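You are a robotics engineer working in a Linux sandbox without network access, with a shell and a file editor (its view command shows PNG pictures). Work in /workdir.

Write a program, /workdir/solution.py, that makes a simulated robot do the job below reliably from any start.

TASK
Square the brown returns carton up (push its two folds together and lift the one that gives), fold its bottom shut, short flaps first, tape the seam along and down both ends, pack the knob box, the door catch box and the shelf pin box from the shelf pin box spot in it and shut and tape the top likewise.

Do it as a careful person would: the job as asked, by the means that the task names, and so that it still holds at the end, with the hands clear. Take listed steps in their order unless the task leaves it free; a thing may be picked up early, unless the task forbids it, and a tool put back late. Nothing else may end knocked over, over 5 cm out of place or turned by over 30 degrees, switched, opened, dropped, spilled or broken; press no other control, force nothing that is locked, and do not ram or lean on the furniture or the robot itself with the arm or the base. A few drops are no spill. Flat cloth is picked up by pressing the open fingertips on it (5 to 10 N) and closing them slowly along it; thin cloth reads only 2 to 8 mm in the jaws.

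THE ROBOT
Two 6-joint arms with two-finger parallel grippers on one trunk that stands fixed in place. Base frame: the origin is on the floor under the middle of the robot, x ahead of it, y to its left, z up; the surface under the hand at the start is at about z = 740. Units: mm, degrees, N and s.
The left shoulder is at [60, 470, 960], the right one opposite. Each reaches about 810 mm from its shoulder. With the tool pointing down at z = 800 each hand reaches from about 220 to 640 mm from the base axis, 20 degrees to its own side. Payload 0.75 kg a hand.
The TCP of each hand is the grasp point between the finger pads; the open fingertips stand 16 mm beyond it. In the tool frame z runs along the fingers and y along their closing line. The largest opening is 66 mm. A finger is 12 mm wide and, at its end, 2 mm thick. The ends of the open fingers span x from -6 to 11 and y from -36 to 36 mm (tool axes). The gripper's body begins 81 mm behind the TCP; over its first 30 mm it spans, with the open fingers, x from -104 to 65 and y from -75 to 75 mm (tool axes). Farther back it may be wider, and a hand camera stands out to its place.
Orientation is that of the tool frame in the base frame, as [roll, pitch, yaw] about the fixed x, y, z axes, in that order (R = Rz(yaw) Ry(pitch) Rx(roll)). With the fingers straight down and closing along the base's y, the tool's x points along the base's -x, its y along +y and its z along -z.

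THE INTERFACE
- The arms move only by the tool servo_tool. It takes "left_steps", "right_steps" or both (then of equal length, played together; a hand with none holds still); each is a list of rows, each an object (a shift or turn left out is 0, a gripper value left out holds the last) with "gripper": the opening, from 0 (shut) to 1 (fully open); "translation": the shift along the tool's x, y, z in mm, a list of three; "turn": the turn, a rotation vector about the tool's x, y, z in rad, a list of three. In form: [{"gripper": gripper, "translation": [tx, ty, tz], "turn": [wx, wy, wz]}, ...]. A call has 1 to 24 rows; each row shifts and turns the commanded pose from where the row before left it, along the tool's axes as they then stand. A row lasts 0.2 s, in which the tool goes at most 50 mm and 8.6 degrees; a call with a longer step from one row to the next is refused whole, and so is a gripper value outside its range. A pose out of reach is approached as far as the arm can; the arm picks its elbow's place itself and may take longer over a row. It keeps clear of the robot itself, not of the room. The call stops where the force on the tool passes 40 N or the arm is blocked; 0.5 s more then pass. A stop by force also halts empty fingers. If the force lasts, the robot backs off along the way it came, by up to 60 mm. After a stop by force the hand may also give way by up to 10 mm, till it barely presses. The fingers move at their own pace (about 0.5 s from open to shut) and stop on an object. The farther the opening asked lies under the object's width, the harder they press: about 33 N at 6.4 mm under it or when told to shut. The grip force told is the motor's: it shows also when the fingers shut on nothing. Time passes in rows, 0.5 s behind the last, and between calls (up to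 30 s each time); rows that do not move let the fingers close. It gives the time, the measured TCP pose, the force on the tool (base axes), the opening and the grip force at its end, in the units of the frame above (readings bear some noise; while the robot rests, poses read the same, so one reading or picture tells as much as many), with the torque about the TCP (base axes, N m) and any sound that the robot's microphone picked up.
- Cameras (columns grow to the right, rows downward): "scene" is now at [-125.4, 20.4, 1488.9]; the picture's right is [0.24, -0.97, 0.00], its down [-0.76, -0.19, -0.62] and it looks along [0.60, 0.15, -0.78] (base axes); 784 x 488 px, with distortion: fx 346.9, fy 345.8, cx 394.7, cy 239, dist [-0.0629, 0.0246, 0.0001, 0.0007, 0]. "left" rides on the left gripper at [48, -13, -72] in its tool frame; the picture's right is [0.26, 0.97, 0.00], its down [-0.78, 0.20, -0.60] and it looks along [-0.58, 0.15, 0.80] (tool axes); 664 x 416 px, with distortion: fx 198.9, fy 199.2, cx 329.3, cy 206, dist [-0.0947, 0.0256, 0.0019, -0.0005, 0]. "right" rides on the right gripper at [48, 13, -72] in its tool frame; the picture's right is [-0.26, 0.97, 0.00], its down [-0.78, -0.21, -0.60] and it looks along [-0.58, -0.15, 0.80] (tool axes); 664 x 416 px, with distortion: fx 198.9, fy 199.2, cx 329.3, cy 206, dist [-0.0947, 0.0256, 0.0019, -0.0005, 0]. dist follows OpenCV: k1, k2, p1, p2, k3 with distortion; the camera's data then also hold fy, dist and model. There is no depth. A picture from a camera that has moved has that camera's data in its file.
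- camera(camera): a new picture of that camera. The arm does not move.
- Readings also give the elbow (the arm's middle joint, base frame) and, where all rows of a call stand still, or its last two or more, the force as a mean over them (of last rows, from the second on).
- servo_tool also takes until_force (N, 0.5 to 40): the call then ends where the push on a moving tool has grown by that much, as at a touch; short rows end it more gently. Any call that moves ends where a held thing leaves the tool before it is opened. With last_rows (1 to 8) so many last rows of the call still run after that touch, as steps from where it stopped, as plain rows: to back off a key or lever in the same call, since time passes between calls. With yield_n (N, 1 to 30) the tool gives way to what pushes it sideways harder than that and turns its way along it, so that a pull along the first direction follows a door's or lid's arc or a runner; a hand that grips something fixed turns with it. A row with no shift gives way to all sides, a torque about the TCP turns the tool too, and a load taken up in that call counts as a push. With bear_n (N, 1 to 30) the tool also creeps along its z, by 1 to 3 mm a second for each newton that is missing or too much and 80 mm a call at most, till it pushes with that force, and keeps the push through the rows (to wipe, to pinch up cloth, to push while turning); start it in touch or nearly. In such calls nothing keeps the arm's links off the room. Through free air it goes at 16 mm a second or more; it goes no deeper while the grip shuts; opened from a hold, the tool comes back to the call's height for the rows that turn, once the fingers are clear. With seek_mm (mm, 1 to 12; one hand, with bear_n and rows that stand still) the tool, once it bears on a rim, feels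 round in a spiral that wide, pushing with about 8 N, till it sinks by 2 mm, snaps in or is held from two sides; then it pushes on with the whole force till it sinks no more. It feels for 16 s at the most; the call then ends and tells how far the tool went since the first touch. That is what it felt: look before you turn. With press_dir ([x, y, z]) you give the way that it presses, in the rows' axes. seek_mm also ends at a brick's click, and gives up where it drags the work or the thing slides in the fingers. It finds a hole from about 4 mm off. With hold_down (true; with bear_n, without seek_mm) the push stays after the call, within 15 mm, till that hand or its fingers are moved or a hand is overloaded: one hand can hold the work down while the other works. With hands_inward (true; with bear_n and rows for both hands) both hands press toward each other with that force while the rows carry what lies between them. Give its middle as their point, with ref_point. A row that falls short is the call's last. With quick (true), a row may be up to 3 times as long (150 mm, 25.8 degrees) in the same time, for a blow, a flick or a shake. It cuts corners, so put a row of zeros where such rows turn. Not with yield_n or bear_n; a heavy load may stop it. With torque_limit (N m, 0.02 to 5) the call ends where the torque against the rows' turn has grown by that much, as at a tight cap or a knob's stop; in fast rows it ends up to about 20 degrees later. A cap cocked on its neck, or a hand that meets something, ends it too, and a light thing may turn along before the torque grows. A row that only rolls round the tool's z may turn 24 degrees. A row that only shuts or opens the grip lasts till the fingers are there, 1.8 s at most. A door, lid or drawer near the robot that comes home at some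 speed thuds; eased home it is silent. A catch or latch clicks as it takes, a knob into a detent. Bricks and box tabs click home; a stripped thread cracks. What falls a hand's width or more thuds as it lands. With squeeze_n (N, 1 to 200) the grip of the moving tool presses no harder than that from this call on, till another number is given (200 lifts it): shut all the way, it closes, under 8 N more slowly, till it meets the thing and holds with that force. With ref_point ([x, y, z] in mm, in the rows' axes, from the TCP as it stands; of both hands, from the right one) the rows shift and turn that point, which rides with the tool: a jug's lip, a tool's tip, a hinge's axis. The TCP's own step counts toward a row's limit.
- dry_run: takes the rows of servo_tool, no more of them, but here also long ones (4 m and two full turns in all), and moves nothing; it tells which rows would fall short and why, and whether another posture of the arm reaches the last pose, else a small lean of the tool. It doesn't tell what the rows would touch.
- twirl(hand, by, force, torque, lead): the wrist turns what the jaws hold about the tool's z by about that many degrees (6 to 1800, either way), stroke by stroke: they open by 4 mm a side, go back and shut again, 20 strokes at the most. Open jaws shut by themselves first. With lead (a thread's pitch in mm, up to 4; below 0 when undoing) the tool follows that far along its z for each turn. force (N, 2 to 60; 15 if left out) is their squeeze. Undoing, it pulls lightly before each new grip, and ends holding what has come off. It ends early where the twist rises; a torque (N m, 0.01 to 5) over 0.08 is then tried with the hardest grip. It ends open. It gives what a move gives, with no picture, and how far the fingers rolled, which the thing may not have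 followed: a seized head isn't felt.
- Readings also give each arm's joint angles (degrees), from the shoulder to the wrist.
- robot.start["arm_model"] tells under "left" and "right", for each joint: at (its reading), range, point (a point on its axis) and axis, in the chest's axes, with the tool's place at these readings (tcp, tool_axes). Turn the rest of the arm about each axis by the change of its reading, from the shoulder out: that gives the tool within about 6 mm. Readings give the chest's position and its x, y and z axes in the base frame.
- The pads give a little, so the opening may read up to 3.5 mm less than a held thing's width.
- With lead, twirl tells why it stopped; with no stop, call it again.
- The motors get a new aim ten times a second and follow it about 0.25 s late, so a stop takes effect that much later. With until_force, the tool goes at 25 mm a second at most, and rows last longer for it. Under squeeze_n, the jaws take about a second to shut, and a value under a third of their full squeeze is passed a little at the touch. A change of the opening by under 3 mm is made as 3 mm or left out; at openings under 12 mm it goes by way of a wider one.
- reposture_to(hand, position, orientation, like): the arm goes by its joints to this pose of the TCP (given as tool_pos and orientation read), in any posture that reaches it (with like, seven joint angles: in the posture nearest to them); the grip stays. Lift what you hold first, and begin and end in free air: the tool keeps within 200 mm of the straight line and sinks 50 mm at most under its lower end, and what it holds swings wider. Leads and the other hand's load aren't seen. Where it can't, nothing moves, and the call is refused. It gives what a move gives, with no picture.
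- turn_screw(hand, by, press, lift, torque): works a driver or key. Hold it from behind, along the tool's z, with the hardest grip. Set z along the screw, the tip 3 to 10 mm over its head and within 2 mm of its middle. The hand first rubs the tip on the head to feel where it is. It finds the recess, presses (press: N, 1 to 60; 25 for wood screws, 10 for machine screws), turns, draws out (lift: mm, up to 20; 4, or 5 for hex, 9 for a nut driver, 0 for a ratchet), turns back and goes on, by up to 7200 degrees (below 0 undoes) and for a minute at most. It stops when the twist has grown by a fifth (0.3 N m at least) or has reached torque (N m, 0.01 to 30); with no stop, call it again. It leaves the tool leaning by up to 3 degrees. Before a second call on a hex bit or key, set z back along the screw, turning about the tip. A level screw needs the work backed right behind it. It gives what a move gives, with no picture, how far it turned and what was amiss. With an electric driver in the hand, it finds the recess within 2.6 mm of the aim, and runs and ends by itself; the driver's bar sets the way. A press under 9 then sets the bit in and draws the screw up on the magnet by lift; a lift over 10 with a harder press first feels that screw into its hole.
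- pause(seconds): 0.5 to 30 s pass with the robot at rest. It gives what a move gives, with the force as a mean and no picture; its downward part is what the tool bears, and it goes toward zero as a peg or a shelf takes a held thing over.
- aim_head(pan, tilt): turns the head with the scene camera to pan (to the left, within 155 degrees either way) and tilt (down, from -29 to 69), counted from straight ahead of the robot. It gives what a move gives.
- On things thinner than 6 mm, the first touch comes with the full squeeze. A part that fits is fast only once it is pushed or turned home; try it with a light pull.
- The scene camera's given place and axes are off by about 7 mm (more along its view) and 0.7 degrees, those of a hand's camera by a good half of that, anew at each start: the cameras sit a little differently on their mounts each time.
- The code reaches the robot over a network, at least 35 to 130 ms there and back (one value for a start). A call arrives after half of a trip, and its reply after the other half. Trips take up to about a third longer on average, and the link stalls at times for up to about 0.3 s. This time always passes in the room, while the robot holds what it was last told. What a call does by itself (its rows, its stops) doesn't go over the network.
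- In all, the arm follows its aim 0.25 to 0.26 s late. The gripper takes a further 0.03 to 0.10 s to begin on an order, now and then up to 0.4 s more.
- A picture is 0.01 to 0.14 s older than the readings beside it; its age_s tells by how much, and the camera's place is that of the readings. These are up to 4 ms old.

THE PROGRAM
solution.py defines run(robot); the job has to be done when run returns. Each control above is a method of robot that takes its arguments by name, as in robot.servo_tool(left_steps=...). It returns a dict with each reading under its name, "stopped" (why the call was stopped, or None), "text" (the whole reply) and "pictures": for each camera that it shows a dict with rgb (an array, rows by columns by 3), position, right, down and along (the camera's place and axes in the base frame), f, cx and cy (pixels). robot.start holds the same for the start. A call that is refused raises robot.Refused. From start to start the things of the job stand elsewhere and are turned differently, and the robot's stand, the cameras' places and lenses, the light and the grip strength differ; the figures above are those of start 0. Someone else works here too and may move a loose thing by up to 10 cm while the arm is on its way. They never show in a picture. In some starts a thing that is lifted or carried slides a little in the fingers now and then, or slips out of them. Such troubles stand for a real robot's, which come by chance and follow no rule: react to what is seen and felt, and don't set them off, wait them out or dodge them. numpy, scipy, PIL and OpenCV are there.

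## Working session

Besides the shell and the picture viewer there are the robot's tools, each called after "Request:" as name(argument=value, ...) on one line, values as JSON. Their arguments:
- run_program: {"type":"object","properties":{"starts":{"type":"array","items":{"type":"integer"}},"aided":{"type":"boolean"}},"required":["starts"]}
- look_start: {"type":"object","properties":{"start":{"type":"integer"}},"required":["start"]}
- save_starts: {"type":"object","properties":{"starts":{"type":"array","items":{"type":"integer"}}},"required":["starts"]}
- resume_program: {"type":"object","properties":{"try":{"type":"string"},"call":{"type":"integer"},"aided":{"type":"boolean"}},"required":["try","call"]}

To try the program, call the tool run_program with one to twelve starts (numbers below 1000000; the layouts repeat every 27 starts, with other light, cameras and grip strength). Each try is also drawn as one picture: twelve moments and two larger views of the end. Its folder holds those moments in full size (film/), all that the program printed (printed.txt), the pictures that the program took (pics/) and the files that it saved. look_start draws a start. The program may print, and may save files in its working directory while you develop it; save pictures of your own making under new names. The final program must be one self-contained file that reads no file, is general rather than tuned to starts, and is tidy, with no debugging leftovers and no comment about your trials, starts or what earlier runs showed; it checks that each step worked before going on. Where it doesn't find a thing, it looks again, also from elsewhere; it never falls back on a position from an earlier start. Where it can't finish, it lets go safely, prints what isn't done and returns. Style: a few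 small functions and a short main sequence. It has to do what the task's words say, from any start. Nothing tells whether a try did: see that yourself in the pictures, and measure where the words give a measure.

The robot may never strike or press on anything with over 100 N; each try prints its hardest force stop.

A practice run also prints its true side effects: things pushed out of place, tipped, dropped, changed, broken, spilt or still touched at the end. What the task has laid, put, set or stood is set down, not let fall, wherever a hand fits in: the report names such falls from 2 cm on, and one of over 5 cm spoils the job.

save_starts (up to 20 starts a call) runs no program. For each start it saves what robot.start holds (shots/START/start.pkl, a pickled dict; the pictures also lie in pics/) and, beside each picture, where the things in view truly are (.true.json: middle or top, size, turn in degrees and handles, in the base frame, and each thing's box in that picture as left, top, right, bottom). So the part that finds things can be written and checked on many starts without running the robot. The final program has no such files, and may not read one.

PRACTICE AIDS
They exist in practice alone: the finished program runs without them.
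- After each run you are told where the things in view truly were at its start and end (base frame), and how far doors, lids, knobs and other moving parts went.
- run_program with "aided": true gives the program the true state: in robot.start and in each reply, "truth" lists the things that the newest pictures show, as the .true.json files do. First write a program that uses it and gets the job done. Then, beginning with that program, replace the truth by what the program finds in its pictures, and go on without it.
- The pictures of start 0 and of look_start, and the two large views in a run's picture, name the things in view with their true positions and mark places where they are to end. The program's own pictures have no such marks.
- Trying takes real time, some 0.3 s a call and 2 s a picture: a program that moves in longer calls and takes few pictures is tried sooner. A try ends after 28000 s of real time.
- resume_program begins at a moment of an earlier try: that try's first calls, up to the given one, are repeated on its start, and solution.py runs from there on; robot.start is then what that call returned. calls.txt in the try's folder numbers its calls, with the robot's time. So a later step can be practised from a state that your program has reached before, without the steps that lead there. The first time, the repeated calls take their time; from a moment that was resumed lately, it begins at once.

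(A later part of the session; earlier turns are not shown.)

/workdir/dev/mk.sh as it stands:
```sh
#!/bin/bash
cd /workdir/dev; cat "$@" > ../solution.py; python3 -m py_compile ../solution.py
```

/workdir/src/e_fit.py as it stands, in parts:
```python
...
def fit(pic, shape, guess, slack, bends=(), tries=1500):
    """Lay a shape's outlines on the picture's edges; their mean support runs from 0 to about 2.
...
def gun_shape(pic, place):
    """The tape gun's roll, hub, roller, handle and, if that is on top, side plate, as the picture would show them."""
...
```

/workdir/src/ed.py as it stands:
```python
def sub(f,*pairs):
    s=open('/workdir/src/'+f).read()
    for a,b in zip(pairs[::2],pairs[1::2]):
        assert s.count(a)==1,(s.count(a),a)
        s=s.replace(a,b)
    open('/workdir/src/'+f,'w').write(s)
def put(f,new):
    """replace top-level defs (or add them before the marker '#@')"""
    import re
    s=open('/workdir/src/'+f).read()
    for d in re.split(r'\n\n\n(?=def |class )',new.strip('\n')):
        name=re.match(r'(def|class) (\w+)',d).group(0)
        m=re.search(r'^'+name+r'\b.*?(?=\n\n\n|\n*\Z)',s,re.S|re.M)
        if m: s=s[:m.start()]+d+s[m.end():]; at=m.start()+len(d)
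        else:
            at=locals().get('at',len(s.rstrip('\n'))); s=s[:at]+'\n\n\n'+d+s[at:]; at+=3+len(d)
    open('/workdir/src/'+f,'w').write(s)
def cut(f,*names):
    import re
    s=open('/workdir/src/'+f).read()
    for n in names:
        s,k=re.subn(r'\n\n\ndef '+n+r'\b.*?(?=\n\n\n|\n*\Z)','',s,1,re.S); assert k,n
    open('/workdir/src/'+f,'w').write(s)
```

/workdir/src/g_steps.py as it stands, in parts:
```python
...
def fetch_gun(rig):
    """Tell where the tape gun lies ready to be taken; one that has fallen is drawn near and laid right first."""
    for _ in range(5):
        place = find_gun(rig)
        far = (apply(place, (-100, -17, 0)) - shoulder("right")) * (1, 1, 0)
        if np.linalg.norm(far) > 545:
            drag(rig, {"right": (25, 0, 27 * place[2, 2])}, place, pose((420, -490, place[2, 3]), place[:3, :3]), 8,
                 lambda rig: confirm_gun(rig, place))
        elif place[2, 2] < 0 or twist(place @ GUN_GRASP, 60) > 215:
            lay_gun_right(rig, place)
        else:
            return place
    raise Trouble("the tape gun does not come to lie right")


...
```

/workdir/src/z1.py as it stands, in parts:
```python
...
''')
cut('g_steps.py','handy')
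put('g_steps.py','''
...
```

```bash
cd /workdir/src; cat a_core.py f_find.py
```

```text
from collections import namedtuple
from contextlib import suppress
from itertools import combinations

import cv2
import numpy as np
from scipy.optimize import least_squares
from scipy.spatial.transform import Rotation

X, Y, Z = np.eye(3)
HANDS = ("left", "right")
CAMERAS = HANDS + ("scene",)
HEAD = {"pan": -8, "tilt": 50}
Sighting = namedtuple("Sighting", "shape place bends score support")


def vec(*values):
    return np.array(values, float)


def unit(v):
    return np.asarray(v, float) / np.linalg.norm(v)


def turn(rotvec):
    return cv2.Rodrigues(np.asarray(rotvec, float))[0]


def rot(axis, degrees):
    return turn(unit(axis) * np.radians(degrees))


def rotvec(matrix):
    return Rotation.from_matrix(matrix).as_rotvec()


def pose(position=(0, 0, 0), axes=np.eye(3)):
    out = np.eye(4)
    out[:3, :3], out[:3, 3] = axes, position
    return out


def inv(T):
    return np.linalg.inv(T)


def apply(T, points):
    return np.asarray(points, float) @ T[:3, :3].T + T[:3, 3]


def axes(z, y):
    """Tool axes with the fingers along z and closing, as nearly as can be, along y."""
    z = unit(z)
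    y = unit(y - np.dot(y, z) * z)
    return np.column_stack([np.cross(y, z), y, z])


def shifted(T, shift):
    return pose(T[:3, 3] + shift, T[:3, :3])


def raised(T, height):
    return shifted(T, max(height - T[2, 3], 0) * Z)


def between(A, B, share):
    spin = rotvec(A[:3, :3].T @ B[:3, :3])
    return pose(A[:3, 3] + share * (B[:3, 3] - A[:3, 3]), A[:3, :3] @ turn(share * spin))


def gap(A, B):
    """Distance (mm) and angle (degrees) between two poses."""
    return np.linalg.norm(A[:3, 3] - B[:3, 3]), np.degrees(np.linalg.norm(rotvec(A[:3, :3].T @ B[:3, :3])))


def is_near(A, B, distance, angle):
    return np.all(np.less(gap(A, B), (distance, angle)))


def tip(point, R, aside=0):
    """The tool pose with axes R that puts the ends of the fingers at this point."""
    return pose(point - R @ vec(2, aside, 16), R)


def placed(x, y, yaw):
    return pose((x, y, TABLE), rot(Z, yaw))


DOWN = axes(-Z, Y)
TABLE = 740
BOXES = {"knob box": (85, 55, 38), "door catch box": (100, 45, 30), "shelf pin box": (70, 50, 34)}
BOX_WAYS = [(-30, 30), (-45, 15)]  # the sign tells which way the label faces, and whether the box is tipped
HUES = {"knob box": (135, 35), "door catch box": (19, 8), "shelf pin box": (222, 25), "tape gun": (0, 9)}
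BOTTOM_UP, TOP_UP = 187, 104  # the height of the carton's upper rim over the table
TURNED_HEIGHTS = {0: 118, -90: 88, -180: 71, -270: 88}  # of its middle, by how far it is rolled from bottom up
HUB, ROLLER = vec(36, 8, 24.5), vec(141, -50, 0)
GUN_GRASP = tip(vec(-45, -17, -7), rot(Z, 180) @ DOWN)

# Where things are brought to be worked on, chosen by the arms' reach.
SLOTS = [placed(x, 355, 90) for x in (375, 460, 545)]
SQUARING_PLACE, TURNING_PLACE, TAPING_PLACE = placed(395, 100, 90), placed(400, 10, 90), placed(405, -78, 131)
LIFTING_PLACE, LAYING_PLACE = pose((515, -490, TABLE + 29), rot(Z, 82)), placed(440, -525, 10)
# The boxes' places in the carton: in its middle, clear of the short flaps' swing.
PACKING = dict(zip(BOXES, (pose((0, -37, 9), rot(X, -8)), pose((0, 37, 9), rot(X, 8)), pose((0, -27, 45), rot(Z, 90)))))

LINKS = (vec(0, 0, 0), vec(59.5, 0, 300), vec(0, 0, 200), vec(0, 0, 100), vec(0, 0, 104.7), vec(0, 0, 95))
LOW, HIGH = vec(-175, -104, 2, -175, -105, -175), vec(175, 70, 178, 175, 126, 175)
PLAY = vec(0.2, 1.05, 0.55, 0.2, 0.32, 0.26)  # degrees by which each joint trails its aim
SAG = vec(0, 2.4, 1.8, 5, 2.5, 0)  # degrees per metre of the hand's lever
GIVE = vec(0.38, 0.28, 0.18, 0.63, 0.3, 2.5)  # degrees per N m
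FINGERTIPS = vec(0, 0, 12)
REST = {"left": vec(0, -22, 112, 0, 70, 0), "right": vec(-25, -22, 112, 0, 70, 0)}
OVER_CARTON, BEYOND_CARTON = vec(45, 26, 71, 12, 71, 118), vec(9, 39, 71, 60, 74, 124)
GUN_WAY_BACK = [vec(73, 5, 98, 62, -38, -68), vec(35, -8, 112, -14, -22, 6), vec(6, 8, 104, -58, -44, 83)]


def side(hand):
    return 1 if hand == "left" else -1


def shoulder(hand):
    return vec(60, 470 * side(hand), 960)


def chain(hand, q):
    """The tool's pose, and a point on each joint's axis with that axis, at joint angles q."""
    roll = -side(hand) * Z
    p, R, points, dirs = shoulder(hand), np.eye(3), [], []
    for angle, axis, link in zip(q, (roll, Y, Y, roll, Y, roll), LINKS):
        points.append(p)
        dirs.append(R @ axis)
        R = R @ rot(axis, angle)
        p = p + R @ link
    return pose(p, R), np.array(points), np.array(dirs)


def postures(hand, T):
    """Both sets of joint angles (wrist bent either way) that reach T; none if it is too far."""
    w = T[:3, 3] - 199.7 * T[:3, 2] - shoulder(hand)
    upper, crook = np.hypot(59.5, 300), np.arctan2(59.5, 300)
    c = (w @ w - upper ** 2 - 300 ** 2) / (600 * upper)
    if abs(c) > 1:
        return []
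    bend, swing = np.arccos(c), np.arctan2(w[1], w[0])
    lift = np.arctan2(np.hypot(w[0], w[1]), w[2]) - np.arctan2(300 * np.sin(bend), upper + 300 * c) - crook
    M = (turn(swing * Z) @ turn((lift + bend + crook) * Y)).T @ T[:3, :3]
    k = -side(hand)
    return [np.degrees([k * swing, lift, bend + crook, k * np.arctan2(s * M[1, 2], s * M[0, 2]),
                        s * np.arccos(np.clip(M[2, 2], -1, 1)), k * np.arctan2(s * M[2, 1], -s * M[2, 0])])
            for s in (1, -1)]


def room(q):
    """Degrees left to the nearest joint limit."""
    return min((q - LOW).min(), (HIGH - q).min())


def levers(hand, q):
    """The lever (m) that the hand's weight has about each joint."""
    _, points, dirs = chain(hand, q)
    return np.einsum("ij,ij->i", dirs, np.cross(points[5] - points, -Z)) / 1000


def read_pose(reply, hand):
    return pose(reply[hand + "_tool_pos"],
                Rotation.from_euler("xyz", reply[hand + "_orientation"], degrees=True).as_matrix())


def read_joints(reply, hand):
    return np.delete(np.array(reply[hand + "_joint angles"], float), 2)



def colour_spot(pic, hue, low, high, height):
    """The place on the table, between two corners, that shows most of a strong hue (its middle and spread)."""
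    places = np.stack(np.meshgrid(*map(np.arange, low, high, (3, 3)), [height], indexing="ij"), -1)[:, :, 0]
    hsv = cv2.cvtColor(lookup(pic["rgb"], project(pic, places)) + np.float32(8), cv2.COLOR_RGB2HSV)
    likeness = blur(np.exp(-(((hsv[..., 0] - hue[0] + 180) % 360 - 180) / hue[1]) ** 2) * hsv[..., 1] ** 4, 5)
    return places.reshape(-1, 3)[likeness.argmax()]


def search(rig, what, locate):
    """Look for a thing with the head camera; if it is not seen well, look again with the head turned."""
    for pan, tilt in ((0, 0), (14, 4), (-14, 4)):
        if pan:
            rig.call("aim_head", pan=HEAD["pan"] + pan, tilt=HEAD["tilt"] + tilt)
        found = locate(rig.look())
        if pan:
            rig.call("aim_head", **HEAD)
        if found.support > 0.75:
            return found
    raise Trouble(f"the {what} is not to be seen")


def find_box(rig, name):
    def locate(pic):
        spot = colour_spot(pic, HUES[name], (190, -150), (740, 470), TABLE + 25)
        rough = fit(pic, box_shape(BOXES[name]), placed(*spot[:2], 0), (62, 62, 0, 0, 0, 105), BOX_WAYS, 5000)
        return fit(pic, rough.shape, rough.place, (16, 22, 0, 0, 0, 7), BOX_WAYS, 3000)

    return search(rig, name, locate).place


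def find_gun(rig):
    def locate(pic):
        spot = colour_spot(pic, HUES["tape gun"], (190, -780), (780, -220), TABLE + 29)
        guesses = [pose(spot, rot(Z, yaw) @ rot(X, roll)) for yaw in (10, 100, 190, 280) for roll in (0, 180)]
        rough = max((fit(pic, gun_shape(pic, guess), guess @ pose(35 * X), (120, 90, 0, 0, 0, 55), tries=5000)
                     for guess in guesses), key=lambda found: found.score)
        return fit(pic, gun_shape(pic, rough.place), rough.place, (12, 12, 0, 0, 0, 6))

    return search(rig, "tape gun", locate).place


def fit_sleeve(pic):
    return max((fit(pic, sleeve_shape, placed(430, -20, 90), (230, 170, 0, 0, 0, 45), [angles], 9000)
                for angles in ((1, 4), (4, 105))), key=lambda found: found.score)


def fit_carton(pic, rim, shut=False):
    bends = [(-2, 2)] + [(90, 90)] * 4 if shut else [(-10, 10)] + [(-45, 72), (-8, 98)] * 2
    return fit(pic, carton_shape(rim), placed(405, -30, 110), (150, 115, 0, 0, 0, 45), bends, 12000)


def find_sleeve(rig):
    """Where the lying carton is, and by how much it is opened."""
    rig.carton = search(rig, "carton", fit_sleeve)
    return rig.carton.place, rig.carton.bends[0]


def find_carton(rig, rim, shut=False):
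    """Where the standing carton is, and by how much its near, right, far and left flap are bent in."""
    rig.carton = search(rig, "carton", lambda pic: fit_carton(pic, rim, shut))
    return rig.carton.place, rig.carton.bends[1:]


def find_turned_carton(rig):
    """How far the carton with its shut bottom is rolled from bottom up, and where its middle is."""
    def locate(pic):
        return max((fit(pic, shape, shifted(placed(405, -30, 110), TURNED_HEIGHTS[roll] * Z), (150, 115, 0, 0, 0, 45),
                        [(-7, 7)] * 4, 5000) for shape, roll in rolls.items()),
                   key=lambda found: found.score * found.support)

    rolls = {turned_shape(roll): roll for roll in TURNED_HEIGHTS}
    rig.carton = search(rig, "carton", locate)
    return rolls[rig.carton.shape], rig.carton.place


def confirm(pic, what, shape, place, bends=(), reach=(105, 105, 30), least=0.5):
    """Tell where exactly a thing is, just before it is touched, unless someone has moved it."""
    near, far = (fit(pic, shape, place, (x, y, 0, 0, 0, yaw), bends, 4000) for x, y, yaw in ((12, 10, 8), reach))
    if near.support < least or far.support > 1.22 * near.support and not is_near(far.place, near.place, 10, 6):
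        raise Trouble(f"the {what} has been moved")
    return near.place


def has_box_colour(pic, name, place):
    """Whether a box at this place, held against the white of its label, has the colour of the one named."""
    corners = project(pic, apply(place, np.hstack(box_shape(BOXES[name])(0, 0))[0]))
    inside = cv2.fillConvexPoly(np.zeros(pic["rgb"].shape[:2]), cv2.convexHull(corners.round().astype(np.int32)), 1)
    colours = pic["rgb"][cv2.erode(inside, np.ones((5, 5))) > 0] + 1.0
    if len(colours) < 50:
        return False
    white = colours[colours.min(1) >= np.percentile(colours.min(1), 85)].mean(0)
    return np.argmax(colours.mean(0) / white) == round(HUES[name][0] / 120)


def confirm_carton(rig):
    shape, place, bends = rig.carton[:3]
    return confirm(rig.look(), "carton", shape, place, list(zip(bends, bends)))


def confirm_box(rig, name, place):
    return confirm(rig.look("left"), name, box_shape(BOXES[name]), place, BOX_WAYS, (65, 16, 10), 0.78)


def confirm_gun(rig, place):
    pic = rig.look("right")
    return confirm(pic, "tape gun", gun_shape(pic, place), place)


def gun_in_hand(rig):
    """The hand's pose in the frame of the gun that it holds, which may have slid and turned between the pads."""
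    pic, place = rig.look("right"), rig.at("right") @ inv(GUN_GRASP)
    found = fit(pic, roll_shape, place, (25, 4, 15, 2, 15, 0), tries=3000)
    for reach in (5, 3, 1.5):
        found = fit(pic, roll_shape, found.place, reach * vec(1, 0.9, 1, 0.45, 1, 0), tries=3000)
    if found.support < 0.7:
        raise Trouble("the tape gun is not in the hand")
    slip = inv(place) @ found.place
    return inv(pose(slip[:3, 3] * (1, 0, 1), turn(rotvec(slip[:3, :3]) * Y))) @ GUN_GRASP


def has_buckled(rig, sleeve):
    """Whether the flat carton, lifted by one fold, has begun to open and is not just tilted like a plank."""
    found = fit(rig.look(), sleeve_shape, sleeve @ pose(4 * Z, rot(Y, 2)), (15, 15, 5, 0, 2.5, 4), [(1, 18)])
    return found.bends[0] > 8 and found.support > 0.85 * rig.carton.support


def tape_tint(pic, place, spots):
    """How much more amber than the card on both sides each spot (along, height) on the carton's middle line looks."""
    points = [[(along, across, height) for across in (-7, 7, -62, 62)] for along, height in spots]
    warmth = np.log(lookup(blur(np.float32(pic["rgb"]), 1), project(pic, apply(place, points))) + 5) @ (2, -1, -1)
    return warmth[:, :2].min(1) - warmth[:, 2:].mean(1)
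```

Request:
run_program(starts=[4,23,22], aided=true)

```text
start 4: the program ran to its end; ended at 355 s after 154 calls; force stops 0; side effects: none; picture: runs/062_start4/film.png
truly, at the start (base frame, mm): knob box middle [319.0, 132.0, 759.0], turned 3.0 degrees; brown returns carton inside top [415.0, -55.0, 828.0], turned -90.0 degrees; door catch box middle [468.0, 162.0, 755.0], turned -86.0 degrees; shelf pin box middle [570.0, 170.0, 757.0], turned -81.0 degrees; brown returns carton front bottom flap middle [366.0, -55.0, 742.0], turned to 0.0 degrees (shut 90.0, open 0.0); brown returns carton left bottom flap middle [370.0, -20.0, 749.0], turned to 0.0 degrees (shut 90.0, open 0.0); brown returns carton back bottom flap middle [366.0, -225.0, 752.0], turned to 0.0 degrees (shut 90.0, open 0.0); brown returns carton left wall middle [460.0, -20.0, 749.0], turned to 2.0 degrees (shut 90.0, open 0.0); brown returns carton right bottom flap middle [370.0, -260.0, 745.0], turned to -0.0 degrees (shut 90.0, open 0.0); brown returns carton back wall middle [460.0, -225.0, 752.0], turned to 178.0 degrees (shut 90.0, open 0.0); brown returns carton left top flap middle [550.0, -20.0, 749.0], turned to 0.0 degrees (shut 90.0, open 0.0); brown returns carton front top flap middle [554.0, -55.0, 742.0], turned to 0.0 degrees (shut 90.0, open 0.0); brown returns carton back top flap middle [554.0, -225.0, 752.0], turned to 0.0 degrees (shut 90.0, open 0.0)
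truly, at the end (base frame, mm): knob box middle [319.0, 132.0, 759.0], turned 3.0 degrees; brown returns carton inside top [420.0, -56.0, 833.0], turned -91.0 degrees; door catch box middle [468.0, 162.0, 755.0], turned -86.0 degrees; shelf pin box middle [570.0, 170.0, 757.0], turned -81.0 degrees
truly, parts that move: brown returns carton front bottom flap turns from 90 (shut) to 0 (open) degrees: 0 at the start, 0 to 0 on the way, 0 at the end; brown returns carton left bottom flap turns from 90 (shut) to 0 (open) degrees: 0 at the start, 0 to 0 on the way, 0 at the end; brown returns carton back bottom flap turns from 90 (shut) to 0 (open) degrees: 0 at the start, 0 to 0.5 on the way, 0.5 at the end; brown returns carton left wall turns from 90 (shut) to 0 (open) degrees: 2 at the start, 2 to 2 on the way, 2 at the end; brown returns carton right bottom flap turns from 90 (shut) to 0 (open) degrees: -0 at the start, -0.1 to -0 on the way, -0.1 at the end; brown returns carton back wall turns from 90 (shut) to 0 (open) degrees: 178 at the start, 178 to 178 on the way, 178 at the end; brown returns carton left top flap turns from 90 (shut) to 0 (open) degrees: 0 at the start, 0 to 0 on the way, 0 at the end; brown returns carton front top flap turns from 90 (shut) to 0 (open) degrees: 0 at the start, 0 to 0 on the way, 0 at the end

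start 23: the program ran to its end; ended at 265 s after 128 calls; force stops 0; side effects: none; picture: runs/062_start23/film.png
truly, at the start (base frame, mm): knob box middle [311.0, 202.0, 759.0], turned 131.0 degrees; brown returns carton inside top [409.0, -57.0, 828.0], turned -94.0 degrees; door catch box middle [414.0, 234.0, 755.0], turned -72.0 degrees; shelf pin box middle [537.0, 138.0, 757.0], turned -96.0 degrees; brown returns carton front bottom flap middle [360.0, -53.0, 742.0], turned to 0.0 degrees (shut 90.0, open 0.0); brown returns carton back bottom flap middle [349.0, -223.0, 752.0], turned to 0.0 degrees (shut 90.0, open 0.0); brown returns carton left bottom flap middle [366.0, -19.0, 749.0], turned to 0.0 degrees (shut 90.0, open 0.0); brown returns carton back wall middle [442.0, -229.0, 752.0], turned to 178.0 degrees (shut 90.0, open 0.0); brown returns carton left wall middle [456.0, -25.0, 749.0], turned to 2.0 degrees (shut 90.0, open 0.0); brown returns carton front top flap middle [547.0, -66.0, 742.0], turned to 0.0 degrees (shut 90.0, open 0.0); brown returns carton left top flap middle [546.0, -31.0, 749.0], turned to 0.0 degrees (shut 90.0, open 0.0); brown returns carton back top flap middle [536.0, -236.0, 752.0], turned to 0.0 degrees (shut 90.0, open 0.0)
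truly, at the end (base frame, mm): knob box middle [311.0, 202.0, 759.0], turned 131.0 degrees; brown returns carton inside top [424.0, -45.0, 829.0], turned -102.0 degrees; door catch box middle [414.0, 234.0, 755.0], turned -72.0 degrees; shelf pin box middle [537.0, 138.0, 757.0], turned -96.0 degrees; red tape gun middle [229.0, -330.0, 769.0], turned -80.0 degrees
truly, parts that move: brown returns carton front bottom flap turns from 90 (shut) to 0 (open) degrees: 0 at the start, 0 to 0.1 on the way, 0.1 at the end; brown returns carton back bottom flap turns from 90 (shut) to 0 (open) degrees: 0 at the start, 0 to 0.5 on the way, 0.5 at the end; brown returns carton left bottom flap turns from 90 (shut) to 0 (open) degrees: 0 at the start, 0 to 0.2 on the way, 0.2 at the end; brown returns carton back wall turns from 90 (shut) to 0 (open) degrees: 178 at the start, 178 to 178 on the way, 178 at the end; brown returns carton left wall turns from 90 (shut) to 0 (open) degrees: 2 at the start, 2 to 2 on the way, 2 at the end; brown returns carton front top flap turns from 90 (shut) to 0 (open) degrees: 0 at the start, 0 to 0 on the way, 0 at the end; brown returns carton left top flap turns from 90 (shut) to 0 (open) degrees: 0 at the start, 0 to 0.3 on the way, 0.3 at the end; brown returns carton back top flap turns from 90 (shut) to 0 (open) degrees: 0 at the start, -0.5 to 0.1 on the way, 0.1 at the end

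start 22: the program ran to its end; ended at 388 s after 171 calls; force stops 0; side effects: none; picture: runs/062_start22/film.png
truly, at the start (base frame, mm): brown returns carton middle [408.0, -61.0, 742.0], turned -82.0 degrees; knob box middle [342.0, 185.0, 759.0], turned 163.0 degrees; brown returns carton inside top [364.0, -67.0, 828.0], turned -82.0 degrees; door catch box middle [494.0, 222.0, 755.0], turned -90.0 degrees; shelf pin box middle [575.0, 188.0, 757.0], turned -92.0 degrees; brown returns carton left bottom flap middle [314.0, -39.0, 749.0], turned to 0.0 degrees (shut 90.0, open 0.0); brown returns carton front bottom flap middle [315.0, -74.0, 742.0], turned to 0.0 degrees (shut 90.0, open 0.0); brown returns carton left wall middle [403.0, -26.0, 749.0], turned to 2.0 degrees (shut 90.0, open 0.0); brown returns carton back bottom flap middle [340.0, -243.0, 752.0], turned to 0.0 degrees (shut 90.0, open 0.0); brown returns carton left top flap middle [492.0, -13.0, 749.0], turned to 0.0 degrees (shut 90.0, open 0.0); brown returns carton back wall middle [432.0, -229.0, 752.0], turned to 178.0 degrees (shut 90.0, open 0.0); brown returns carton front top flap middle [501.0, -47.0, 742.0], turned to 0.0 degrees (shut 90.0, open 0.0); brown returns carton back top flap middle [525.0, -215.0, 752.0], turned to 0.0 degrees (shut 90.0, open 0.0)
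truly, at the end (base frame, mm): knob box middle [342.0, 185.0, 759.0], turned 163.0 degrees; brown returns carton inside top [364.0, -67.0, 828.0], turned -82.0 degrees; door catch box middle [494.0, 222.0, 755.0], turned -90.0 degrees; shelf pin box middle [575.0, 188.0, 757.0], turned -92.0 degrees; red tape gun middle [485.0, -518.0, 769.0], turned 0.0 degrees
truly, parts that move: brown returns carton left bottom flap turns from 90 (shut) to 0 (open) degrees: 0 at the start, 0 to 0 on the way, 0 at the end; brown returns carton front bottom flap turns from 90 (shut) to 0 (open) degrees: 0 at the start, 0 to 0 on the way, 0 at the end; brown returns carton left wall turns from 90 (shut) to 0 (open) degrees: 2 at the start, 2 to 2 on the way, 2 at the end; brown returns carton back bottom flap turns from 90 (shut) to 0 (open) degrees: 0 at the start, 0 to 0.4 on the way, 0.4 at the end; brown returns carton left top flap turns from 90 (shut) to 0 (open) degrees: 0 at the start, 0 to 0 on the way, 0 at the end; brown returns carton back wall turns from 90 (shut) to 0 (open) degrees: 178 at the start, 178 to 178 on the way, 178 at the end; brown returns carton front top flap turns from 90 (shut) to 0 (open) degrees: 0 at the start, 0 to 0 on the way, 0 at the end; brown returns carton back top flap turns from 90 (shut) to 0 (open) degrees: 0 at the start, 0 to 0 on the way, 0 at the end
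```

```bash
cd /workdir/runs; for s in 4 23 22; do echo "=== $s"; grep -E "^==|TROUBLE|CHECK|EXC|PRINT|   T |!!" 062_start$s/dev.txt | cut -c1-200; done
```

```text
=== 4
== survey at call 0 cpu 0
   T 3 red[470,-500,769]10/0 kno[319,132,759]3/0 doo[468,162,755]-86/0 she[570,170,757]-81/0
CHECK survey True
== cycle at call 31 cpu 18
   T 42 red[454,-484,877]83/59 bb=0 rb=-0 bt=0 rt=-0
   T 53 red[469,-498,769]13/0
CHECK cycle True
== spoil at call 53 cpu 28
CHECK spoil True
== cycle2 at call 65 cpu 36
   T 66 red[475,-517,768]80/174
   T 72 red[526,-495,816]88/159 bb=0 bt=0
   T 74 red[543,-489,877]95/124
   T 76 red[535,-516,931]128/93
   T 78 red[521,-509,935]160/94
   T 80 red[507,-515,936]-167/94
   T 82 red[609,-498,923]8/77
   T 84 red[497,-520,893]-7/85 bb=0
   T 86 red[471,-540,859]-2/48
   T 88 red[444,-535,811]5/18
   T 90 red[435,-529,773]10/6
   T 93 red[434,-531,769]10/0
   T 103 red[456,-484,876]83/59 bb=0 rb=-0 bt=0 rt=-0
   T 114 red[474,-497,769]12/0
CHECK cycle2 True
== spoil2 at call 114 cpu 54
TROUBLE 120 the right hand cannot reach [ 344. -416. 1075.] ['spoil', 'go', 'leg', 'nearest_posture']
PRINT s: the right hand cannot reach [ 344. -416. 1075.]
CHECK spoil2 True
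== tidy at call 127 cpu 62
TROUBLE 134 the tape gun is not to be seen ['tidy_gun', 'fetch_gun', 'find_gun', 'search']
PRINT put the tape gun back: the tape gun is not to be seen
CHECK tidy False
TROUBLE 147 the tape gun is not to be seen ['tidy_gun', 'fetch_gun', 'find_gun', 'search']
PRINT put the tape gun back: the tape gun is not to be seen
CHECK tidy False
EXC Abort('put the tape gun back') [('run', 1395), ('DO', 1414), ('attempt', 1312), ('st', 1407)]
=== 23
== survey at call 0 cpu 0
   T 3 red[451,-488,769]8/0 kno[311,202,759]131/0 doo[414,234,755]-72/0 she[537,138,757]-96/0
CHECK survey True
== cycle at call 31 cpu 18
   T 42 red[454,-483,879]82/59 bb=0 rb=0 bt=-0 rt=-0
   T 53 red[452,-488,769]9/0
CHECK cycle True
== spoil at call 53 cpu 27
TROUBLE 59 the right hand cannot reach [ 344. -416. 1075.] ['spoil', 'go', 'leg', 'nearest_posture']
PRINT s: the right hand cannot reach [ 344. -416. 1075.]
CHECK spoil True
== cycle2 at call 67 cpu 35
   T 68 red[229,-330,769]-80/0
    !! 71  {'right hand out of reach, approached as far as the arm can': "row 2 (row 2: the arm would meet the robot's body; short by 9.0 mm and 0.0 degrees)"}
TROUBLE 71 the right hand has not followed ['cycle', 'fetch_gun', 'lay_gun_right', 'grip_gun', 'go']
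PRINT c: the right hand has not followed
CHECK cycle2 True
== spoil2 at call 82 cpu 43
    !! 86  {'right hand out of reach, approached as far as the arm can': "row 2 (row 2: the arm would meet the robot's body; short by 10.0 mm and 0.0 degrees)"}
TROUBLE 86 the right hand has not followed ['spoil', 'grip_gun', 'go']
PRINT s: the right hand has not followed
CHECK spoil2 True
== tidy at call 97 cpu 51
    !! 101  {'right hand out of reach, approached as far as the arm can': "row 2 (row 2: the arm would meet the robot's body; short by 9.0 mm and 0.0 degrees)"}
TROUBLE 101 the right hand has not followed ['tidy_gun', 'fetch_gun', 'lay_gun_right', 'grip_gun', 'go']
PRINT put the tape gun back: the right hand has not followed
CHECK tidy False
    !! 116  {'right hand out of reach, approached as far as the arm can': "row 2 (row 2: the arm would meet the robot's body; short by 11.0 mm and 0.0 degrees)"}
TROUBLE 116 the right hand has not followed ['tidy_gun', 'fetch_gun', 'lay_gun_right', 'grip_gun', 'go']
PRINT put the tape gun back: the right hand has not followed
CHECK tidy False
EXC Abort('put the tape gun back') [('run', 1395), ('DO', 1414), ('attempt', 1312), ('st', 1407)]
=== 22
== survey at call 0 cpu 0
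   T 3 car[408,-61,742]-82/0 red[488,-531,769]-15/0 kno[342,185,759]163/0 doo[494,222,755]-90/0 she[575,188,757]-92/0
CHECK survey True
== cycle at call 31 cpu 18
   T 42 red[464,-476,878]84/59 bb=0 rb=-0 bt=0 rt=-0
   T 54 red[484,-518,769]1/0
CHECK cycle True
== spoil at call 54 cpu 27
CHECK spoil True
== cycle2 at call 66 cpu 36
   T 67 red[416,-495,769]-59/180
   T 73 red[503,-525,811]-69/162 th2 bb=0 fb=0 lb=0 rb=-0 bt=0 ft=0 lt=0 rt=-0
   T 75 red[536,-558,867]-77/132
   T 77 red[512,-540,931]-89/94
   T 79 red[501,-525,932]-137/95
   T 81 red[525,-502,923]120/90 rb=-0
   T 83 red[619,-485,921]12/73
   T 85 red[512,-510,892]3/80 bb=0 rb=-0
   T 87 red[484,-524,857]5/43
   T 89 red[457,-521,810]10/17
   T 91 red[449,-519,773]11/6
   T 94 red[447,-519,769]12/0
   T 104 red[465,-473,881]85/59 bb=0 rb=-0 bt=0 rt=-0
   T 116 red[487,-519,769]0/0
CHECK cycle2 True
== spoil2 at call 116 cpu 55
CHECK spoil2 True
== tidy at call 128 cpu 63
   T 129 red[451,-545,767]1/176
   T 135 red[566,-550,799]2/166 bb=0 rb=-0 bt=0
   T 137 red[616,-546,851]4/142
   T 139 red[548,-538,915]8/96
   T 141 red[548,-535,929]8/96
   T 143 red[549,-520,923]66/94
   T 145 red[544,-506,922]114/94 rb=-0
   T 147 red[528,-500,922]158/95
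   T 149 red[535,-502,916]7/90
   T 151 red[625,-483,915]11/76
   T 153 red[534,-504,891]7/75 bb=0 rb=-0
   T 155 red[497,-516,859]7/43
   T 157 red[467,-518,813]10/18
   T 159 red[457,-517,772]11/4
   T 162 red[455,-517,769]12/0
CHECK tidy True
   T 171 red[485,-518,769]0/0
== finished 171
```

View /workdir/runs/062_start23/film.png

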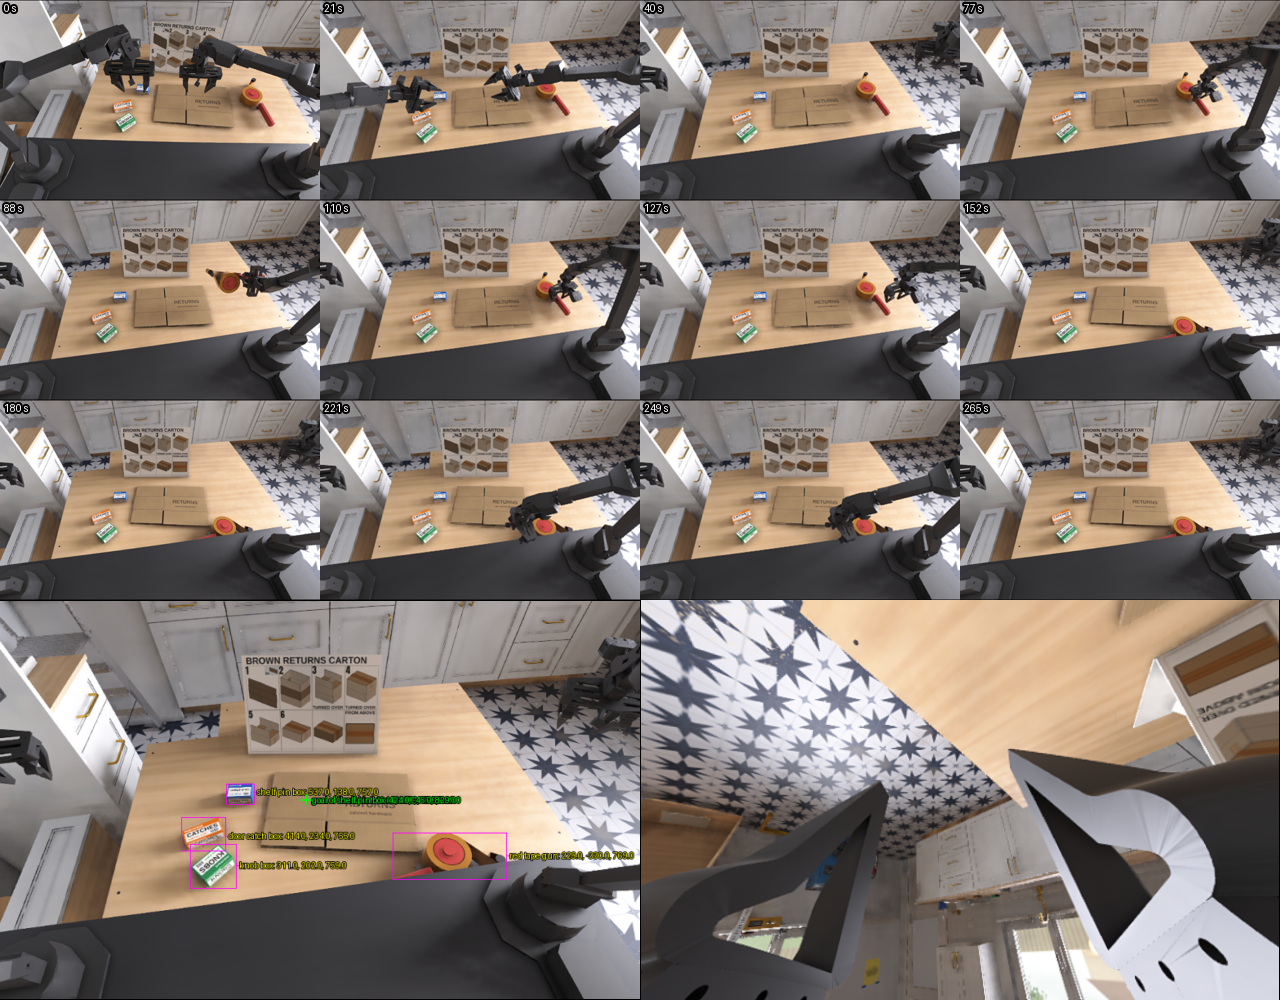

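```bash
cd /workdir/src; cat > /tmp/e.py <<'EOF'
from ed import *
sub('g_steps.py','if np.linalg.norm(far) > 545:','if np.linalg.norm(far) > 545 or far[0] < 200:')
sub('f_find.py','''        return fit(pic, gun_shape(pic, rough.place), rough.place, (12, 12, 0, 0, 0, 6))''','''        return fit(pic, gun_shape(pic, rough.place), rough.place, (12, 12, 0, 0, 0, 6), tries=4000)''')
EOF
./py /tmp/e.py; grep -n "far\[0\]\|tries=4000" *.py; cat mk.sh; cat x_log.py | head -50; cat e_fit.py
```

```text
f_find.py:39:        return fit(pic, gun_shape(pic, rough.place), rough.place, (12, 12, 0, 0, 0, 6), tries=4000)
g_steps.py:314:        if np.linalg.norm(far) > 545 or far[0] < 200:
#!/bin/bash
# mk.sh "python lines" [extra files]
cd /workdir/src; { cat [a-h]_*.py "${@:2}" y_dev.py; echo -e "$1"; } > ../solution.py; python3 -m py_compile ../solution.py


def true_carton(t):
    f,l=t['carton'],t['left wall']; P=placed(*f['centre'][:2],f['yaw']%180); n=P[:3,1]
    return shifted(P,n*87*np.sign(n@(l['centre']-P[:3,3])))
def true_roller(t):
    g=t['red tape gun']; P=true_carton(t); c,h=apply(inv(P),[g['centre'],g['handles'][0]]); d=c-h
    psi=np.arctan2(-d[2],d[0])-np.arctan2(17,93.5); R=rot(Y,np.degrees(psi))@rot(X,-90); r=c+R@ROLLER; r[1]+=d[1]*1.5
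    return r-(0,0,t['carton']['centre'][2]+53-TABLE),round(np.degrees(psi))


def blur(image, sigma):
    return cv2.GaussianBlur(image, (0, 0), sigma)


def lookup(image, pixels):
    values = cv2.remap(image, pixels.reshape(len(pixels), -1, 2).astype(np.float32), None, cv2.INTER_LINEAR)
    return values.reshape(pixels.shape[:-1] + image.shape[2:])


def edge_field(pic):
    """For each pixel, how clearly an edge runs through it, as a vector at twice the edge's angle."""
    tones = blur(np.log(pic["rgb"] + np.float32(25)), 0.6)
    gx, gy = (cv2.Sobel(tones, -1, dx, 1 - dx, scale=1 / 8) for dx in (1, 0))
    contrast = blur((gx * gx + gy * gy).mean(2), 3) + 1e-4
    return np.dstack([(gy * gy - gx * gx).mean(2), (-2 * gx * gy).mean(2)]) / contrast[..., None]


def unhidden(eye, points, panels):
    """Which points (tries by points) the eye sees past the rectangular panels."""
    seen, rays = np.ones(points.shape[:2], bool), (points - eye).astype(np.float32)
    for panel in panels:
        u, v = panel[:, 1] - panel[:, 0], panel[:, 3] - panel[:, 0]
        frame = np.stack([w / (w * w).sum(1, keepdims=True) for w in (u, v, np.cross(u, v))], 2).astype(np.float32)
        start, way = (eye - panel[:, :1]).astype(np.float32) @ frame, rays @ frame
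        share = -start[..., 2:] / (way[..., 2:] + 1e-12)
        inside = np.abs(start[..., :2] + share * way[..., :2] - 0.5) < 0.5
        seen &= ~(inside[..., 0] & inside[..., 1] & (share[..., 0] < 0.997))
    return seen


def crowding(pixels, middles, ways, seen):
    """How many visible sides of the outlines run along each piece, so that an edge counts only once."""
    corners = pixels[:, :, ::6]
    sides = (np.roll(corners, -1, 2) - corners).reshape(len(pixels), -1, 1) + 1e-6
    local = (middles[:, None] - corners.reshape(sides.shape)) * (1 / sides)
    there = np.take_along_axis(seen.reshape(len(seen), -1, 6), np.clip(6 * local.real, 0, 5).astype(int), 2)
    there &= (np.abs(local.real - 0.5) < 0.5) & (np.abs((ways[:, None] * (np.abs(sides) / sides)).imag) < 0.35)
    return np.maximum((there * np.clip(1.6 - np.abs(local.imag) * np.abs(sides) / 2.5, 0, 1)).sum(1), 1)


def outline_score(pic, field, outlines):
    """How much edge lies under the visible parts of each try's outlines, and how long those are in pixels."""
    steps = [np.repeat(np.roll(line, -1, 1) - line, 24 // line.shape[1], 1) * line.shape[1] / 24 for line in outlines]
    starts = [line[:, :1] + np.cumsum(step, 1) - step for line, step in zip(outlines, steps)]
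    seen = unhidden(pic["pose"][:3, 3], np.hstack(starts) + np.hstack(steps) / 2,
                    [line for line in outlines if line.shape[1] == 4])
    pixels = (project(pic, np.stack(starts, 1)) @ (1, 1j)).astype(np.complex64)
    pieces = (np.roll(pixels, -1, 2) - pixels).reshape(seen.shape) + 1e-6
    middles, ways = pixels.reshape(seen.shape) + pieces / 2, pieces / np.abs(pieces)
    edges = lookup(field, np.stack([middles.real, middles.imag], -1)) @ (1, 1j)
    lengths = seen * (edges != 0) * np.abs(pieces) / crowding(pixels, middles, ways, seen)
    return (lengths * (edges / ways ** 2).real).sum(1), lengths.sum(1) + 1


def fit(pic, shape, guess, slack, bends=(), tries=1500):
    """Lay a shape's outlines on the picture's edges; their mean support runs from 0 to about 2.

    The pose is sought within slack (x, y, z, roll, pitch, yaw) of the guess, and each bend within its (low, high).
    """
    def measure(values, sigma):
        values = values.reshape(-1, len(low))
        R = guess[:3, :3] @ Rotation.from_rotvec(values[:, 3:6], degrees=True).as_matrix()
        origins = apply(guess, values[:, None, :3])
        return outline_score(pic, fields[sigma],
                             [corners @ R.transpose(0, 2, 1) + origins for corners in shape(*values[:, 6:].T)])

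    def score(values, sigma):
        support, length = measure(values, sigma)
        return (support - 0.55 / max(sigma, 1) ** 2 * length).reshape(values.shape[:-1])

    field, chance = edge_field(pic), np.random.default_rng(pic["rgb"].sum())
    fields = {sigma: blur(field, sigma) for sigma in (4, 3, 2, 1.2, 0.6)}
    low, high = np.array([(-s, s) for s in slack] + list(bends), float).T
    pace = np.r_[2, 2, 2, 1, 1, 1, np.full(len(low) - 6, 1.5)]
    best = chance.uniform(low, high, (tries, len(low)))
    scores = np.concatenate([score(some, 4) for some in np.array_split(best, tries // 250)])
    for share, sigma, rounds in ((25, 3, 4), (70, 2, 6), (250, 1.2, 10), (750, 0.6, 14)):
        best = best[np.argsort(-scores)[:tries // share + 2]]
        for _ in range(rounds):
            size = (len(best), 8 + 150 // len(best), len(low))
            kin = best[:, None] + sigma * pace * chance.standard_t(1.5, size) * (chance.random(size) < 0.45)
            kin = np.where(chance.random(size) < 0.08, chance.uniform(low, high, size), np.clip(kin, low, high))
            kin[:, 0] = best
            marks = np.concatenate([score(some, sigma) for some in np.array_split(kin, len(kin) // 40 + 1)])
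            best, scores = kin[np.arange(len(kin)), marks.argmax(1)], marks.max(1)
    values = best[scores.argmax()]
    return Sighting(shape, guess @ pose(values[:3], turn(np.radians(values[3:6]))), values[6:], scores.max(),
                    np.divide(*measure(values, 0.6))[0])


def outline(*corners):
    numbers = np.stack(np.broadcast_arrays(*(number for corner in corners for number in corner)), -1)
    return numbers.reshape(-1, len(corners), 3).astype(float)


def walls(corners, low, high):
    return [outline((*a, low), (*b, low), (*b, high), (*a, high)) for a, b in zip(corners, corners[1:] + corners[:1])]


def ring(x, y, z, radius):
    angles, radius = np.radians(np.arange(0, 360, 15)), radius / np.cos(np.radians(7.5))
    return outline(*((x + radius * np.cos(a), y + radius * np.sin(a), z) for a in angles))


def box_shape(size):
    """A box that lies flat or tipped on a long side, with its label toward one side or the other."""
    def shape(facing, tipped):
        x, y, z = size[0] / 2, np.where(tipped > 0, size[2], size[1]) / 2, np.where(tipped > 0, size[1], size[2])
        corners = [(x, y), (-x, y), (-x, -y), (x, -y)]
        label = outline(*((0.94 * a, 0.66 * b - 0.26 * y * np.sign(facing), z) for a, b in corners))
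        return walls(corners, 0, z) + [outline(*((a, b, z) for a, b in corners)), label]
    return shape


def roll_shape(height=HUB[2]):
    return [ring(*HUB[:2], height, 54), ring(*HUB[:2], height, 38)]


def gun_shape(pic, place):
    """The tape gun's roll, hub, roller, handle and, if that is on top, side plate, as the picture would show them."""
    across, up = unit(np.cross(X, apply(inv(place), pic["pose"][:3, 3]) - (0, -17, 0))), np.sign(place[2, 2])
    _, y, z = np.sign(across) * (0, 4, 10) + 7 * across
    handle = outline((-156, y - 17, z), (-22, y - 17, z), (-22, -y - 17, -z), (-156, -y - 17, -z))
    plate = [outline((-39, 27, -29), (61, 26, -29), (144, -54, -29), (-38, -29, -29))] if up < 0 else []
    return lambda: roll_shape(up * HUB[2]) + [ring(*ROLLER[:2], 26 * up, 12), handle] + plate


def sleeve_shape(angle):
    """The carton lying on one long wall and opened by this angle, with the creases of its flaps."""
    c, s = np.cos(np.radians(angle)), np.sin(np.radians(angle))
    half, height = 120 + 2 * s, 8 + 169 * s
    folds = [(half, 6 - 4 * s), (half - 170 * c, height), (-half - 170 * c, height), (-half, 2)]
    return [line[..., (0, 2, 1)] for line in walls(folds, -136, 136) + walls(folds, -50, 50)[:2]]


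def carton_shape(rim):
    """The standing carton, skewed by an angle, with its near, right, far and left flap each bent in by one."""
    def shape(skew, *flaps):
        lean = 88 * np.sin(np.radians(skew))
        corners = [(123 + lean, 88), (-123 + lean, 88), (-123 - lean, -88), (123 - lean, -88)]
        panels = walls(corners, 0, rim)
        for wall, inward, drop, bend in zip(panels[:4], (-Y, X, Y, -X), (0, 4, 0, 4), np.radians(flaps)):
            hinge = 0.987 * wall[:, 2:] + 0.013 * wall[:, :1:-1] - drop * Z
            reach = np.outer(np.sin(bend), 86 * inward + 2 * Z) + np.outer(np.cos(bend), 85 * Z)
            panels.append(np.hstack([hinge, hinge[:, ::-1] + reach[:, None]]))
        return panels
    return shape


def turned_shape(roll):
    """The carton with its bottom taped and its top flaps open, rolled from bottom up about its middle."""
    def shape(*flaps):
        panels = carton_shape(TOP_UP)(0 * flaps[0], *flaps)
        bottom = np.stack([wall[:, 0] for wall in panels[:4]], 1)
        panels += [bottom, bottom * (1, 24 / 88, 1)]
        return [(panel - TURNED_HEIGHTS[-180] * Z) @ rot(X, 180 + roll).T for panel in panels]
    return shape
```

```bash
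cd /workdir/src; sed -i 's/far\[0\] < 200/far[0] < 160/' g_steps.py; ./mk.sh "FILM={'roll':24}; LIMIT=5" x_log.py; ./smoke.py 2>&1 | tail -5; df -h /workdir | tail -1; free -g
```

```text
square_up trouble the carton does not stay where it is put
smoke ok
/dev/vda        252G   11G   71G  13% /
               total        used        free      shared  buff/cache   available
Mem:               3           0           3           0           0           3
Swap:              0           0           0
```

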